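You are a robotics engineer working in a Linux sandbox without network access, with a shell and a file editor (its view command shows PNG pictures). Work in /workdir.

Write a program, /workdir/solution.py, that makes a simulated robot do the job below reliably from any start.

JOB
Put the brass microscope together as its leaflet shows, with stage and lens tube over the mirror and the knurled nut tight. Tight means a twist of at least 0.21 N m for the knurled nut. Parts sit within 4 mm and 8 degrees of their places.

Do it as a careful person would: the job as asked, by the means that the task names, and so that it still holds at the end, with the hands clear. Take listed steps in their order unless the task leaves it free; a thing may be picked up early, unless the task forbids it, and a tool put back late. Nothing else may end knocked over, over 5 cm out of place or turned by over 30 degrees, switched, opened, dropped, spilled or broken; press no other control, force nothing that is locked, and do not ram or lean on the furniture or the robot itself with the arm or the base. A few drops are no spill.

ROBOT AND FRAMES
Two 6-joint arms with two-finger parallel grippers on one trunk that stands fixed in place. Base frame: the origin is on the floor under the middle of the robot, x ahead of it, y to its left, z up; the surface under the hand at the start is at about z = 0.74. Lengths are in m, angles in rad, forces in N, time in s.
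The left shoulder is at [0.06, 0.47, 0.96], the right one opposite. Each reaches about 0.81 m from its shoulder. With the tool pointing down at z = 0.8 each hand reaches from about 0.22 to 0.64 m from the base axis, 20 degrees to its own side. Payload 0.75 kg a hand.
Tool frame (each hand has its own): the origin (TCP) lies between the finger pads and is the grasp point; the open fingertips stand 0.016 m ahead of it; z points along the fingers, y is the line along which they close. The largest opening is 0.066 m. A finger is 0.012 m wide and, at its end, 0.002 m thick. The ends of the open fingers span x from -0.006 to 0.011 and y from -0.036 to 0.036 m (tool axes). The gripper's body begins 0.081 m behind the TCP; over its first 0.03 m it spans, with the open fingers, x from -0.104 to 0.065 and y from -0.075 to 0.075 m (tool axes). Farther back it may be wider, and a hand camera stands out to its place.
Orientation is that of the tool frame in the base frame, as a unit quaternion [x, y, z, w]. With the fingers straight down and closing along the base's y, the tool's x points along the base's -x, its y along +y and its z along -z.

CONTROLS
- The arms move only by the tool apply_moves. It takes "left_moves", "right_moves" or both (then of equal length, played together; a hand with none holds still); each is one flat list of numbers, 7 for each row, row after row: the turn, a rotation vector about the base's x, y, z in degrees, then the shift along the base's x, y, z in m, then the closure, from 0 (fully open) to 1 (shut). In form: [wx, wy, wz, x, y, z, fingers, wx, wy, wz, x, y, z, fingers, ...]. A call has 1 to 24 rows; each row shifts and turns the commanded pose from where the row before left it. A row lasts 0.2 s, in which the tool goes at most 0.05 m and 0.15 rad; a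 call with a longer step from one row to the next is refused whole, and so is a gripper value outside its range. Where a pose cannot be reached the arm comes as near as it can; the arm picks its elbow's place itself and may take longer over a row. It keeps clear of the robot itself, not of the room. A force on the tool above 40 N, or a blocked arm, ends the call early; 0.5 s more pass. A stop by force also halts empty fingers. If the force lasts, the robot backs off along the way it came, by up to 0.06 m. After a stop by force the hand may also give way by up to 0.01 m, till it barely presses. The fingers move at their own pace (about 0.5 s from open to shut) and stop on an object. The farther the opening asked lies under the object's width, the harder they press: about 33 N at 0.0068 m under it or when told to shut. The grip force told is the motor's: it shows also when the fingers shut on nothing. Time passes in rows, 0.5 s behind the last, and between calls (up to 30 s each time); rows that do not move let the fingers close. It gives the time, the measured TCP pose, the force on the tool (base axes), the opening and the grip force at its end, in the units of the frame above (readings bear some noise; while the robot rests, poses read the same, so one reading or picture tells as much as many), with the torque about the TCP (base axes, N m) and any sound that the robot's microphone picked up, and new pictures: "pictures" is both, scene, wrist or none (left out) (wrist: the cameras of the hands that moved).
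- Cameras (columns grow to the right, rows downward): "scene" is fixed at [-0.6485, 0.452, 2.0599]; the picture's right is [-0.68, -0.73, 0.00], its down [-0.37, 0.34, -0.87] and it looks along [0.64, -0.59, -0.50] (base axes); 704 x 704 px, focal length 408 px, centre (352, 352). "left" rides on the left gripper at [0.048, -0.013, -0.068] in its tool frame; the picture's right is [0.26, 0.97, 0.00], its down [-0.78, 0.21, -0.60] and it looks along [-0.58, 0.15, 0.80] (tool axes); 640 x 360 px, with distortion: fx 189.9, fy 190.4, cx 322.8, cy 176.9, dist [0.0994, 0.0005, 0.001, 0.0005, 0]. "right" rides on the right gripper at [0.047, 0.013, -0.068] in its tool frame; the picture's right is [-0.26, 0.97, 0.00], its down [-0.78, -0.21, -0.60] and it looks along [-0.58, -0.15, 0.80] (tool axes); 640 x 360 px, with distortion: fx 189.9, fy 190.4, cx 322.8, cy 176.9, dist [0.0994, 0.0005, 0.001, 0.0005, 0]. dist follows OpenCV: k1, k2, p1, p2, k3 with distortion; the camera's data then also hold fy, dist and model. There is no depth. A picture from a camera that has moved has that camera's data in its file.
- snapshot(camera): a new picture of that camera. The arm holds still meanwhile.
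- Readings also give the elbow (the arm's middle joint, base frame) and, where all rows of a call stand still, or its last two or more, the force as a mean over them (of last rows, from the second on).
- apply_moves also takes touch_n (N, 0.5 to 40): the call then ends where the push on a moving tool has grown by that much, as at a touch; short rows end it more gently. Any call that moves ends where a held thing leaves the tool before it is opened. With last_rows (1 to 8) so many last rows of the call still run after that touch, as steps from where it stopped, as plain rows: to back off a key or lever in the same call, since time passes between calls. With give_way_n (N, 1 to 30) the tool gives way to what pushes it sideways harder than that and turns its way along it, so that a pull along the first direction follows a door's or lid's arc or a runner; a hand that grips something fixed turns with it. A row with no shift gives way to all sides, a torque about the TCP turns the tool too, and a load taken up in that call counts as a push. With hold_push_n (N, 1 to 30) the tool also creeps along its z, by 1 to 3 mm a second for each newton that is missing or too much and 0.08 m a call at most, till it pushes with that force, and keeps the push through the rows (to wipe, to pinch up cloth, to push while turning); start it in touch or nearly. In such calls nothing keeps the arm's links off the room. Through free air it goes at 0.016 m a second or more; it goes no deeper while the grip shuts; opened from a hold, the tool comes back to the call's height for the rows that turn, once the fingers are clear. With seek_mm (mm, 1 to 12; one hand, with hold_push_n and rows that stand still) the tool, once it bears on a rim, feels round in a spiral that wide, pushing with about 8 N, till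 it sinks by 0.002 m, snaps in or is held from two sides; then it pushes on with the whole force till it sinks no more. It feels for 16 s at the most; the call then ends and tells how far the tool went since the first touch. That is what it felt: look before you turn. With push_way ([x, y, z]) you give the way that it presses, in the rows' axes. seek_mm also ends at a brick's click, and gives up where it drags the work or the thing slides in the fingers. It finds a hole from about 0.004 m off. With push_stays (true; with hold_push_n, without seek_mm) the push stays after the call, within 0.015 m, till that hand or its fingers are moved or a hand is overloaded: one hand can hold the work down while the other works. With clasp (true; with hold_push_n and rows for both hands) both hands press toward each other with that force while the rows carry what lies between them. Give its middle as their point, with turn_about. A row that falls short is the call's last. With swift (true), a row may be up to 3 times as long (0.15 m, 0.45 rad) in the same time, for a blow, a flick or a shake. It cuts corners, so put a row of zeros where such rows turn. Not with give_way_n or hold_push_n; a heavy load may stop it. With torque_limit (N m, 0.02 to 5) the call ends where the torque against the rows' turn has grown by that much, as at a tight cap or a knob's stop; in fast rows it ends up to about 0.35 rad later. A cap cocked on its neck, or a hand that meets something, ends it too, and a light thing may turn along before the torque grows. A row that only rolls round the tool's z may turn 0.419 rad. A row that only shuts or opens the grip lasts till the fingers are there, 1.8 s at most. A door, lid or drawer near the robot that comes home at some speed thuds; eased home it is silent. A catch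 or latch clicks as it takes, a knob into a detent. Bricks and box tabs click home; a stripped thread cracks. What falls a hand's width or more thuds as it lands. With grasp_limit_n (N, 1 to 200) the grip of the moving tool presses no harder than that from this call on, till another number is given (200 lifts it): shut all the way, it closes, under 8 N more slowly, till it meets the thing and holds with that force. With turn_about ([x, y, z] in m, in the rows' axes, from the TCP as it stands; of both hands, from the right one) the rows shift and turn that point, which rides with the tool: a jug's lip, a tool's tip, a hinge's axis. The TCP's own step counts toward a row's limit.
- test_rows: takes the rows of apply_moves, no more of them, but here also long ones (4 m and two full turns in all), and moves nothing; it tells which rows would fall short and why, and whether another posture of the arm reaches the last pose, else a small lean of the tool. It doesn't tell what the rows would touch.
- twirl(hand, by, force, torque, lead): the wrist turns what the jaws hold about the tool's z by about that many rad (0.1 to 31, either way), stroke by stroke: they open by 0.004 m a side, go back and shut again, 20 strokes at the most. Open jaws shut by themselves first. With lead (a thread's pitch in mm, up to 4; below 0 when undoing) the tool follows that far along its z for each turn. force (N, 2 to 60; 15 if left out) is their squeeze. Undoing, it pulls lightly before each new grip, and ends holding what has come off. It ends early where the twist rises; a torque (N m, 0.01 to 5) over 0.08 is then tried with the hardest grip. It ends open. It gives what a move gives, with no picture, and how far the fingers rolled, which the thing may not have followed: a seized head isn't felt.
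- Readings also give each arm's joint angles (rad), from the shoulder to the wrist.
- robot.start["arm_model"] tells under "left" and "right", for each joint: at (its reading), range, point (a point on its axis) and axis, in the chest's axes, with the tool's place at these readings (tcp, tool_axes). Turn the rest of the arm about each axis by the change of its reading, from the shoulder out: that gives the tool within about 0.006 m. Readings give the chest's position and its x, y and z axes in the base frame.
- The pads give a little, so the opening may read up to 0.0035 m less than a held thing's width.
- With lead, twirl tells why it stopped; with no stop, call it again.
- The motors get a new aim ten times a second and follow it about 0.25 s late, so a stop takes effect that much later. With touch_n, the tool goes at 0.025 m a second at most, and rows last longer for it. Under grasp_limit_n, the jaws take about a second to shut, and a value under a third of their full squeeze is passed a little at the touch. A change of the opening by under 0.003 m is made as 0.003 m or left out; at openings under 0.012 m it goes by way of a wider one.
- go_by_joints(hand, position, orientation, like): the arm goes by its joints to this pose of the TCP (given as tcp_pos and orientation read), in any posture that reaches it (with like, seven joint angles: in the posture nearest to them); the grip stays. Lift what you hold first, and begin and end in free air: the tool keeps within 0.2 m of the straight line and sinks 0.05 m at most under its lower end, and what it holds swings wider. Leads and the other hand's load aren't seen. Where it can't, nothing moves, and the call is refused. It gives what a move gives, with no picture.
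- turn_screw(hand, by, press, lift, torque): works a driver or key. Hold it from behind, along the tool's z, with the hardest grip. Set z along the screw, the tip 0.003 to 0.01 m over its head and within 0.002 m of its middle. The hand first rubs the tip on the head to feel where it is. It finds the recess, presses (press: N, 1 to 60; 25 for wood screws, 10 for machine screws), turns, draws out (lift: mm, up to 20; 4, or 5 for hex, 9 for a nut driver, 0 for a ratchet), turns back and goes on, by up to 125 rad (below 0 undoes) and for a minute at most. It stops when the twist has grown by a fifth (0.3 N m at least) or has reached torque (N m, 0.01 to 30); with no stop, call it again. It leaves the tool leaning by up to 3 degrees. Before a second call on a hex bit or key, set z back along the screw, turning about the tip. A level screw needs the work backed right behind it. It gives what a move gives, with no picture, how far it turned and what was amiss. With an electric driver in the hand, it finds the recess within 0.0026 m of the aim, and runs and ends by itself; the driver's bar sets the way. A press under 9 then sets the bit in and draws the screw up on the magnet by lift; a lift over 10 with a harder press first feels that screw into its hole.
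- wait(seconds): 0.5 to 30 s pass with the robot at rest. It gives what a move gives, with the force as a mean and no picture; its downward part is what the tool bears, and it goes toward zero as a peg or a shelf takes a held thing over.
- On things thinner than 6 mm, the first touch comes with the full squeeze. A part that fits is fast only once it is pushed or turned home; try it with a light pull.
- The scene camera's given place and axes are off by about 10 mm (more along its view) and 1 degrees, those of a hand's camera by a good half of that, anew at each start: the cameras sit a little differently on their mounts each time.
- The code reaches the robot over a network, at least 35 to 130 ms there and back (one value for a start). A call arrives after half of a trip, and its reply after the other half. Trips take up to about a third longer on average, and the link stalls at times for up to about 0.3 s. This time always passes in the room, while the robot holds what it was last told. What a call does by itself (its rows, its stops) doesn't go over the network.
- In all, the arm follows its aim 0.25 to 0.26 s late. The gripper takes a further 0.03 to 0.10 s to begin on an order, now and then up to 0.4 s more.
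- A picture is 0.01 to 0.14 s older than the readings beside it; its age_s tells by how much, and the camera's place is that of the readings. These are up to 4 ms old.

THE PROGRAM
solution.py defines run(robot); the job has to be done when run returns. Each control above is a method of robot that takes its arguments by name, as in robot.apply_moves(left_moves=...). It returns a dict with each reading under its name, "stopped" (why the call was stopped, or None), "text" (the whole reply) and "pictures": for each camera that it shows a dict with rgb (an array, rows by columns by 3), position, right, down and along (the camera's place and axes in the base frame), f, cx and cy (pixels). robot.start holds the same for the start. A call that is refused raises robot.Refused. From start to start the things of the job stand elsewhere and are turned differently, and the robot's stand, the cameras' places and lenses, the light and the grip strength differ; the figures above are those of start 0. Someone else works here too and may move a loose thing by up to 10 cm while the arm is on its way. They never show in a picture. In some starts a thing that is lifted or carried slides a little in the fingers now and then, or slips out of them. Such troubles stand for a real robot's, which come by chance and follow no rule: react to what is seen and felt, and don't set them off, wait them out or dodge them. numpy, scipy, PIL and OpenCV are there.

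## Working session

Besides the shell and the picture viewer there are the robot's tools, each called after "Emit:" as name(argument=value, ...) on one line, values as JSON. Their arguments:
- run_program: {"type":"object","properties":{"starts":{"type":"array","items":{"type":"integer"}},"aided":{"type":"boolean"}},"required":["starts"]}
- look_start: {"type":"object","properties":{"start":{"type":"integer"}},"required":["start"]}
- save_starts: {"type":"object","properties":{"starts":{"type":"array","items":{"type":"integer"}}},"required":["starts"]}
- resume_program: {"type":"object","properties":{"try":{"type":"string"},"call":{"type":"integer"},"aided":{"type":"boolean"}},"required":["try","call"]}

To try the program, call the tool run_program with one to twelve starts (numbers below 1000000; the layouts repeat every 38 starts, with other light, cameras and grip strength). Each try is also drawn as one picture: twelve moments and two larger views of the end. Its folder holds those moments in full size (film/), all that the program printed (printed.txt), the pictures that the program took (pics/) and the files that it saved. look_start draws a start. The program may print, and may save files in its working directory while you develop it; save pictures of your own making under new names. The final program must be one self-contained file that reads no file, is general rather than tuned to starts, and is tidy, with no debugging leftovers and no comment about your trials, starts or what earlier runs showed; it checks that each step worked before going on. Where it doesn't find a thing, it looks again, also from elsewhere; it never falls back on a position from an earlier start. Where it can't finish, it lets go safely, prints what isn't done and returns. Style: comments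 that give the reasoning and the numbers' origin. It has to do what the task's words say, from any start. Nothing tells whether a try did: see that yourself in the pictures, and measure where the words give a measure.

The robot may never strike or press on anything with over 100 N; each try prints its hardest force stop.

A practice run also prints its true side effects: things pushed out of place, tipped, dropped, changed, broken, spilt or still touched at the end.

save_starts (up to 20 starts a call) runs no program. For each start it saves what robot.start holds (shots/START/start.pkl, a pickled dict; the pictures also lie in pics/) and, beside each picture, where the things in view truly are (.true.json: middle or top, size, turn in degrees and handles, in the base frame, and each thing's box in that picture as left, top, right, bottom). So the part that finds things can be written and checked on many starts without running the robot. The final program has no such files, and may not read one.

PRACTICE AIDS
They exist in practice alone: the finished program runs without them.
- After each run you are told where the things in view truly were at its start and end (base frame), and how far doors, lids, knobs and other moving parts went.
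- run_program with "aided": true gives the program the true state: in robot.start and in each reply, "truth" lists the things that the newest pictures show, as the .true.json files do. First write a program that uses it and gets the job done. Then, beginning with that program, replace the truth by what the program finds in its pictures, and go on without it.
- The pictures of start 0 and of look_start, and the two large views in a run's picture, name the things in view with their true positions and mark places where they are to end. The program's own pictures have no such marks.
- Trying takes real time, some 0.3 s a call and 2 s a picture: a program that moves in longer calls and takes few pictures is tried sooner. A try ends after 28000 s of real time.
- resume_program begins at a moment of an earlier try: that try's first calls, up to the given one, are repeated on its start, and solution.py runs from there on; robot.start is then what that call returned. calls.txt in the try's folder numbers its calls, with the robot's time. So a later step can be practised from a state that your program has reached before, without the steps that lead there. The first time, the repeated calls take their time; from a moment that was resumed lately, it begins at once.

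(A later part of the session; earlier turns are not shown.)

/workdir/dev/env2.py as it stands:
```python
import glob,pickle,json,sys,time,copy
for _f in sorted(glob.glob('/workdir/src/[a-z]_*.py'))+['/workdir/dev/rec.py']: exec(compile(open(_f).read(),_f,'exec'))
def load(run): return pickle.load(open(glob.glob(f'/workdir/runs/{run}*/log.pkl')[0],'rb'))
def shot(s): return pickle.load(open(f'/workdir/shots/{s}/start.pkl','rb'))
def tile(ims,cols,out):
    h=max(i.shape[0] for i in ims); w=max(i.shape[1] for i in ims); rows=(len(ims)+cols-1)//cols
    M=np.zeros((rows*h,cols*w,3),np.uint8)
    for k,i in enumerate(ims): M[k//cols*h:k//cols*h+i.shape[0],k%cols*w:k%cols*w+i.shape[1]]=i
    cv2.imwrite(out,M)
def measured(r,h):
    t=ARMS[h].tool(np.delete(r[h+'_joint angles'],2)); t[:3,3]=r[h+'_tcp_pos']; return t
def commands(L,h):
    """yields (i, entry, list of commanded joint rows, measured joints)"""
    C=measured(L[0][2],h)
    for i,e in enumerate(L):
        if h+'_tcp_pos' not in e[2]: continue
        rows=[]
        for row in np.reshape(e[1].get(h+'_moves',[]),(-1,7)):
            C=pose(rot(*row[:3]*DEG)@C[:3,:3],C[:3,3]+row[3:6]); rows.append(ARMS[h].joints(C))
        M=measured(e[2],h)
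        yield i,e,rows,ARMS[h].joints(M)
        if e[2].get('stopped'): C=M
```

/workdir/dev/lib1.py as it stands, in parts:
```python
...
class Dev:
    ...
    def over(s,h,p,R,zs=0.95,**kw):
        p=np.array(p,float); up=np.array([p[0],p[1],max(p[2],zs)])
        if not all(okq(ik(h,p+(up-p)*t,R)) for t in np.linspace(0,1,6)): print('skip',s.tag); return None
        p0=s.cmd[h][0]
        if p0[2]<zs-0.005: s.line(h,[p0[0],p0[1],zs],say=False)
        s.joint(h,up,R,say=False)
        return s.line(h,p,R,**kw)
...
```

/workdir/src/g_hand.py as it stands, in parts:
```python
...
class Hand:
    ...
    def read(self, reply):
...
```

```bash
cd /workdir; export OMP_NUM_THREADS=1 OPENBLAS_NUM_THREADS=1; cat > /tmp/a.py <<'E'
exec(open('/workdir/dev/env2.py').read())
L=load('013_start14')
np.set_printoptions(precision=3)
for i in range(57,63):
    r=L[i][2]; print(i,{k:(np.round(v,3) if 'moves' in k else v) for k,v in L[i][1].items() if k!='left_moves'},np.reshape(L[i][1]['left_moves'],(-1,7)).sum(0),r['left_joint angles'],r['left_tcp_pos'],r['left_finger_gap'],[(k,r[k]) for k in r if 'reach' in k])
m=L[0][2]['arm_model']['right']; print([(j['range']) for j in m['joints']] if 'joints' in m else m)
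L=load('013_start40')
for i in range(34,40):
    r=L[i][2]; print(i,r['right_joint angles'],r['right_tcp_pos'],[(k,r[k]) for k in r if 'reach' in k])
E
python3 /tmp/a.py;  grep -v "^  look\|belief foot\|in hand" runs/013_start40/printed.txt | cut -c1-230 | sed 's/stopped in row 2 ([a-z]* hand): it sank and bears again, or is held from two sides; the commanded pose is now the measured one/SANK/; s/tool went since the first touch/went/' | sed -n 76,100p
```

```text
57 {'pictures': 'wrist'} [0. 0. 0. 0. 0. 0. 1.] [0.852, 0.817, 0.0, 1.166, -0.492, 1.131, 1.637] [0.4859, 0.1135, 0.8223] 0.0119 []
58 {'pictures': 'none'} [-0.167  0.022  4.573 -0.014  0.002 -0.     4.   ] [0.869, 0.81, 0.0, 1.178, -0.492, 1.159, 1.719] [0.4743, 0.113, 0.8223] 0.0119 []
59 {'pictures': 'none'} [-0.173  0.119  0.31  -0.001  0.001 -0.     1.   ] [0.873, 0.803, 0.0, 1.19, -0.487, 1.159, 1.728] [0.4711, 0.1133, 0.8224] 0.0119 []
60 {'pictures': 'none'} [0.   0.   0.   0.   0.   0.   0.97] [0.873, 0.803, 0.0, 1.19, -0.483, 1.159, 1.728] [0.4709, 0.1133, 0.8223] 0.0339 [('left hand out of reach, approached as far as the arm can', "row 1 (row 1: the arm can't take that pose from this posture; short by 0.0 m and 0.052 rad)")]
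61 {'pictures': 'none'} [ 0.001 -0.001  0.009  0.     0.     0.02   2.909] [0.946, 0.791, 0.0, 1.196, -0.476, 1.215, 1.78] [0.4372, 0.0933, 0.8271] 0.0339 []
62 {'pictures': 'none'} [-0.771 -0.412 -0.007  0.013  0.008  0.026  3.879] [0.923, 0.752, 0.0, 1.183, -0.473, 1.236, 1.738] [0.4486, 0.0992, 0.8511] 0.0339 []
{'at': [0.90129, 0.26424, 0.0, 1.35106, 0.00087, 1.54776, 0.89675], 'range': [[-3.05433, 3.05433], [-1.81514, 1.22173], [0.0, 0.0], [0.03491, 3.10669], [-3.05433, 3.05433], [-1.8326, 2.19911], [-3.05433, 3.05433]], 'point': [[0.06, -0.47, -0.0481], [0.06, -0.47, 0.0], [0.06, -0.47, 0.0], [0.1443, -0.3635, 0.274], [0.2683, -0.2068, 0.2651], [0.3303, -0.1284, 0.2606], [0.3288, -0.1302, 0.1559]], 'axis': [[0.0, 0.0, 1.0], [-0.7842, 0.6205, 0.0], [0.0, 0.0, 0.0], [-0.7842, 0.6205, 0.0], [0.6199, 0.7834, -0.0446], [-0.7841, 0.6206, 0.0008], [-0.0141, -0.0165, -0.9998]], 'slides': [False, False, False, False, False, False, False], 'tcp': [0.3275, -0.1317, 0.0609], 'tool_axes': [[-0.9999, -0.0037, 0.0134], [-0.0039, 0.9999, -0.0164], [-0.0133, -0.0165, -0.9998]]}
34 [0.195, -0.443, 0.0, 2.114, 0.061, 1.471, 0.237] [0.277, -0.4147, 1.0272] []
35 [0.602, 0.812, 0.0, 0.531, 0.143, 2.192, 0.232] [0.4375, -0.1823, 1.0085] [('right hand out of reach, approached as far as the arm can', 'row 12 (row 12: joint 5 at its end (1 is at the shoulder); short by 0.021 m and 0.052 rad)')]
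36 [0.602, 0.812, 0.0, 0.527, 0.143, 2.194, 0.232] [0.4376, -0.1823, 1.0087] []
37 [0.602, 0.812, 0.0, 0.534, 0.145, 2.194, 0.225] [0.4367, -0.1823, 1.0076] [('right hand out of reach, approached as far as the arm can', 'row 3 (row 3: joint 5 at its end (1 is at the shoulder); short by 0.005 m and 0.0 rad)')]
38 [0.602, 0.805, 0.0, 0.538, 0.145, 2.204, 0.223] [0.4347, -0.1844, 1.0112] [('right hand out of reach, approached as far as the arm can', 'row 3 (row 3: joint 5 at its end (1 is at the shoulder); short by 0.005 m and 0.0 rad)')]
39 [0.6, 0.791, 0.0, 0.59, 0.14, 2.154, 0.222] [0.4369, -0.1835, 1.0025] []
   belief nut [260.92  84.15 739.72] vs truth [ 0.03  0.    0.    0.89  1.87 -0.28] tilt 0 [0.74, 0.755] [0.26, 0.086, 0.747] -38.0
  at grasp True [ 0.02  0.13  0.03 -0.1  -0.11  0.5 ] [ 0.  -0.2  1.1]
  gap 0.0289 32.9
   belief nut [262.53  81.33 779.68] vs truth [ 0.65  0.34 -0.11  0.55  3.64 -1.32] tilt 0 [0.781, 0.796] [0.26, 0.084, 0.788] -38.0
  off [-1.01 -0.72 -0.15  3.    1.17 48.46]
  off [ 0.01 -0.03  0.23 -1.83  0.34 23.55] sd [0.43 0.46 0.23 0.62 0.63 0.79]
  settled True 377 [-0.19  0.21  0.39 -0.42 -0.66 20.23]
   STOP 377 apply_moves SANK []
  SEEK 377 {'stopped': 'SANK', 'time': 626.4, 'the left went': [-0.0017, 0.0033, -0
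  off [ 0.83 -0.27  0.81 -1.56 -0.68  9.9 ]
   belief nut [456.71  85.86 882.49] vs truth [ 0.87 -0.17 -1.07  0.95  0.94  1.49] tilt 0 [0.881, 0.896] [0.456, 0.087, 0.889] -13.0
  TWIRL 379 {'stopped': None, 'time': 696.4, 'fingers rolled': 2.67, 'strokes': 5} [460.06  85.86 872.42]
    {'name': 'knurled nut', 'centre': [0.456, 0.087, 0.888], 'size': [0.03, 0.03, 0.015], 'yaw': -162.0, 'tilt': 0, 'foot_top_z': [0.881, 0.896]} {'name': 'microscope foot', 'centre': [0.413, 0.088, 0.814], 'size': [0.1, 0.135, 0.
   STOP 381 twirl the arm has no room for the strokes []
  TWIRL 381 {'stopped': 'the arm has no room for the strokes', 'time': 723.4, 'fingers rolled': 0.052, 'strokes': 3} [456.68  88.58 864.81]
    {'name': 'knurled nut', 'centre': [0.456, 0.087, 0.888], 'size': [0.03, 0.03, 0.015], 'yaw': -162.0, 'tilt': 0, 'foot_top_z': [0.881, 0.896]} {'name': 'microscope foot', 'centre': [0.414, 0.087, 0.814], 'size': [0.1, 0.135, 0.
   STOP 383 twirl the arm has no room for the strokes []
  TWIRL 383 {'stopped': 'the arm has no room for the strokes', 'time': 780.0, 'fingers rolled': 0.052, 'strokes': 3} [458.11  86.87 848.35]
    {'name': 'knurled nut', 'centre': [0.456, 0.087, 0.888], 'size': [0.03, 0.03, 0.015], 'yaw': -161.0, 'tilt': 0, 'foot_top_z': [0.881, 0.896]} {'name': 'microscope foot', 'centre': [0.414, 0.087, 0.814], 'size': [0.1, 0.135, 0.
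   STOP 385 twirl the twist at the wrist rose to the torque asked for []
  TWIRL 385 {'stopped': 'the twist at the wrist rose to the torque asked for', 'time': 838.4, 'fingers rolled': 1.222, 'strokes': 2} [464.42  86.37 829.55]
    {'name': 'knurled nut', 'centre': [0.456, 0.087, 0.888], 'size': [0.03, 0.03, 0.015], 'yaw': -161.0, 'tilt': 0, 'foot_top_z': [0.881, 0.896]} {'name': 'microscope foot', 'centre': [0.414, 0.087, 0.814], 'size': [0.1, 0.135, 0.
  rests [ -1.86   3.66 -74.41 -13.35   0.53 -61.88]
   belief nut [470.1   84.09 810.74] vs truth [ -3.54   1.69  -3.3   -7.34 -12.38 -70.26] tilt 0 [0.881, 0.896] [0.456, 0.087, 0.888] -161.0
plan tube left yaw az lean [150. 135.  40.] room 0.20508254242243007
```

```bash
cd /workdir; export OMP_NUM_THREADS=1 OPENBLAS_NUM_THREADS=1; cat > dev/over.py <<'E'
# usage: over.py run out cols scale x0 y0 x1 y1 calls...   (fitted outline points: green hit, red miss)
exec(open('/workdir/dev/env2.py').read())
run,out,cols,scale=sys.argv[1],sys.argv[2],int(sys.argv[3]),float(sys.argv[4]); x0,y0,x1,y1=map(int,sys.argv[5:9])
L=load(run); F=pickle.load(open(glob.glob(f'/workdir/runs/{run}*/fits.pkl')[0],'rb')); ims=[]
for a in sys.argv[9:]:
    raw=a.endswith('r'); i=int(a.rstrip('r'))
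    for side,p in L[i][2]['pictures'].items():
        im=cv2.resize(p['rgb'][y0:y1,x0:x1,::-1],None,fx=scale,fy=scale,interpolation=cv2.INTER_CUBIC if scale>=1 else cv2.INTER_AREA)
        for n,s,name,px,hit,score in F:
            if n==i and s==side and not raw:
                for (u,v),h in zip(px,hit): cv2.circle(im,(int((u-x0+.5)*scale),int((v-y0+.5)*scale)),1 if scale>1.5 else 0,(0,255,0) if h>0.4 else (0,0,255),-1)
        cv2.putText(im,f'{i} {side} {L[i][3]}',(3,14),0,0.5,(0,255,255),1); ims.append(im)
tile(ims,cols,out)
E
python3 dev/over.py 013_start14 pics/a.png 2 3 190 60 450 260 82 87 93 93r; grep -n "^  look" runs/013_start14/printed.txt | sed -n 7,16p
```

```text
28:  look 69 foot:0.36/356/14 block:0.64/227/1 mirror:0.67/406/1 nut:0.94/86/1 tube:0.32/140/2
30:  look 75 foot:0.46/268/6 block:0.71/315/1 mirror:0.45/509/1 nut:0.92/96/1 tube:0.26/122/4
33:  look 81 mirror:0.36/532/1
35:  look 87 foot:0.57/166/2 block:0.63/174/15 mirror:0.46/570/1 nut:0.90/95/2 tube:0.16/87/5
38:  look 89 foot:0.44/745/2 mirror:0.49/561/4 stage:0.79/24/1 arm:0.08/71/4
40:  look 93 foot:0.44/860/2 mirror:0.43/563/0 arm:0.16/71/0
44:  look 108 foot:0.37/918/2 mirror:0.41/561/1 arm:0.16/55/3
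49:  look 110 foot:0.33/872/2 mirror:0.43/556/3 arm:0.18/65/0
55:  look 112 foot:0.33/842/2 mirror:0.38/543/5 arm:0.28/98/0
59:  look 121 foot:0.71/396/1 stage:0.56/387/1 arm:0.47/119/1
```

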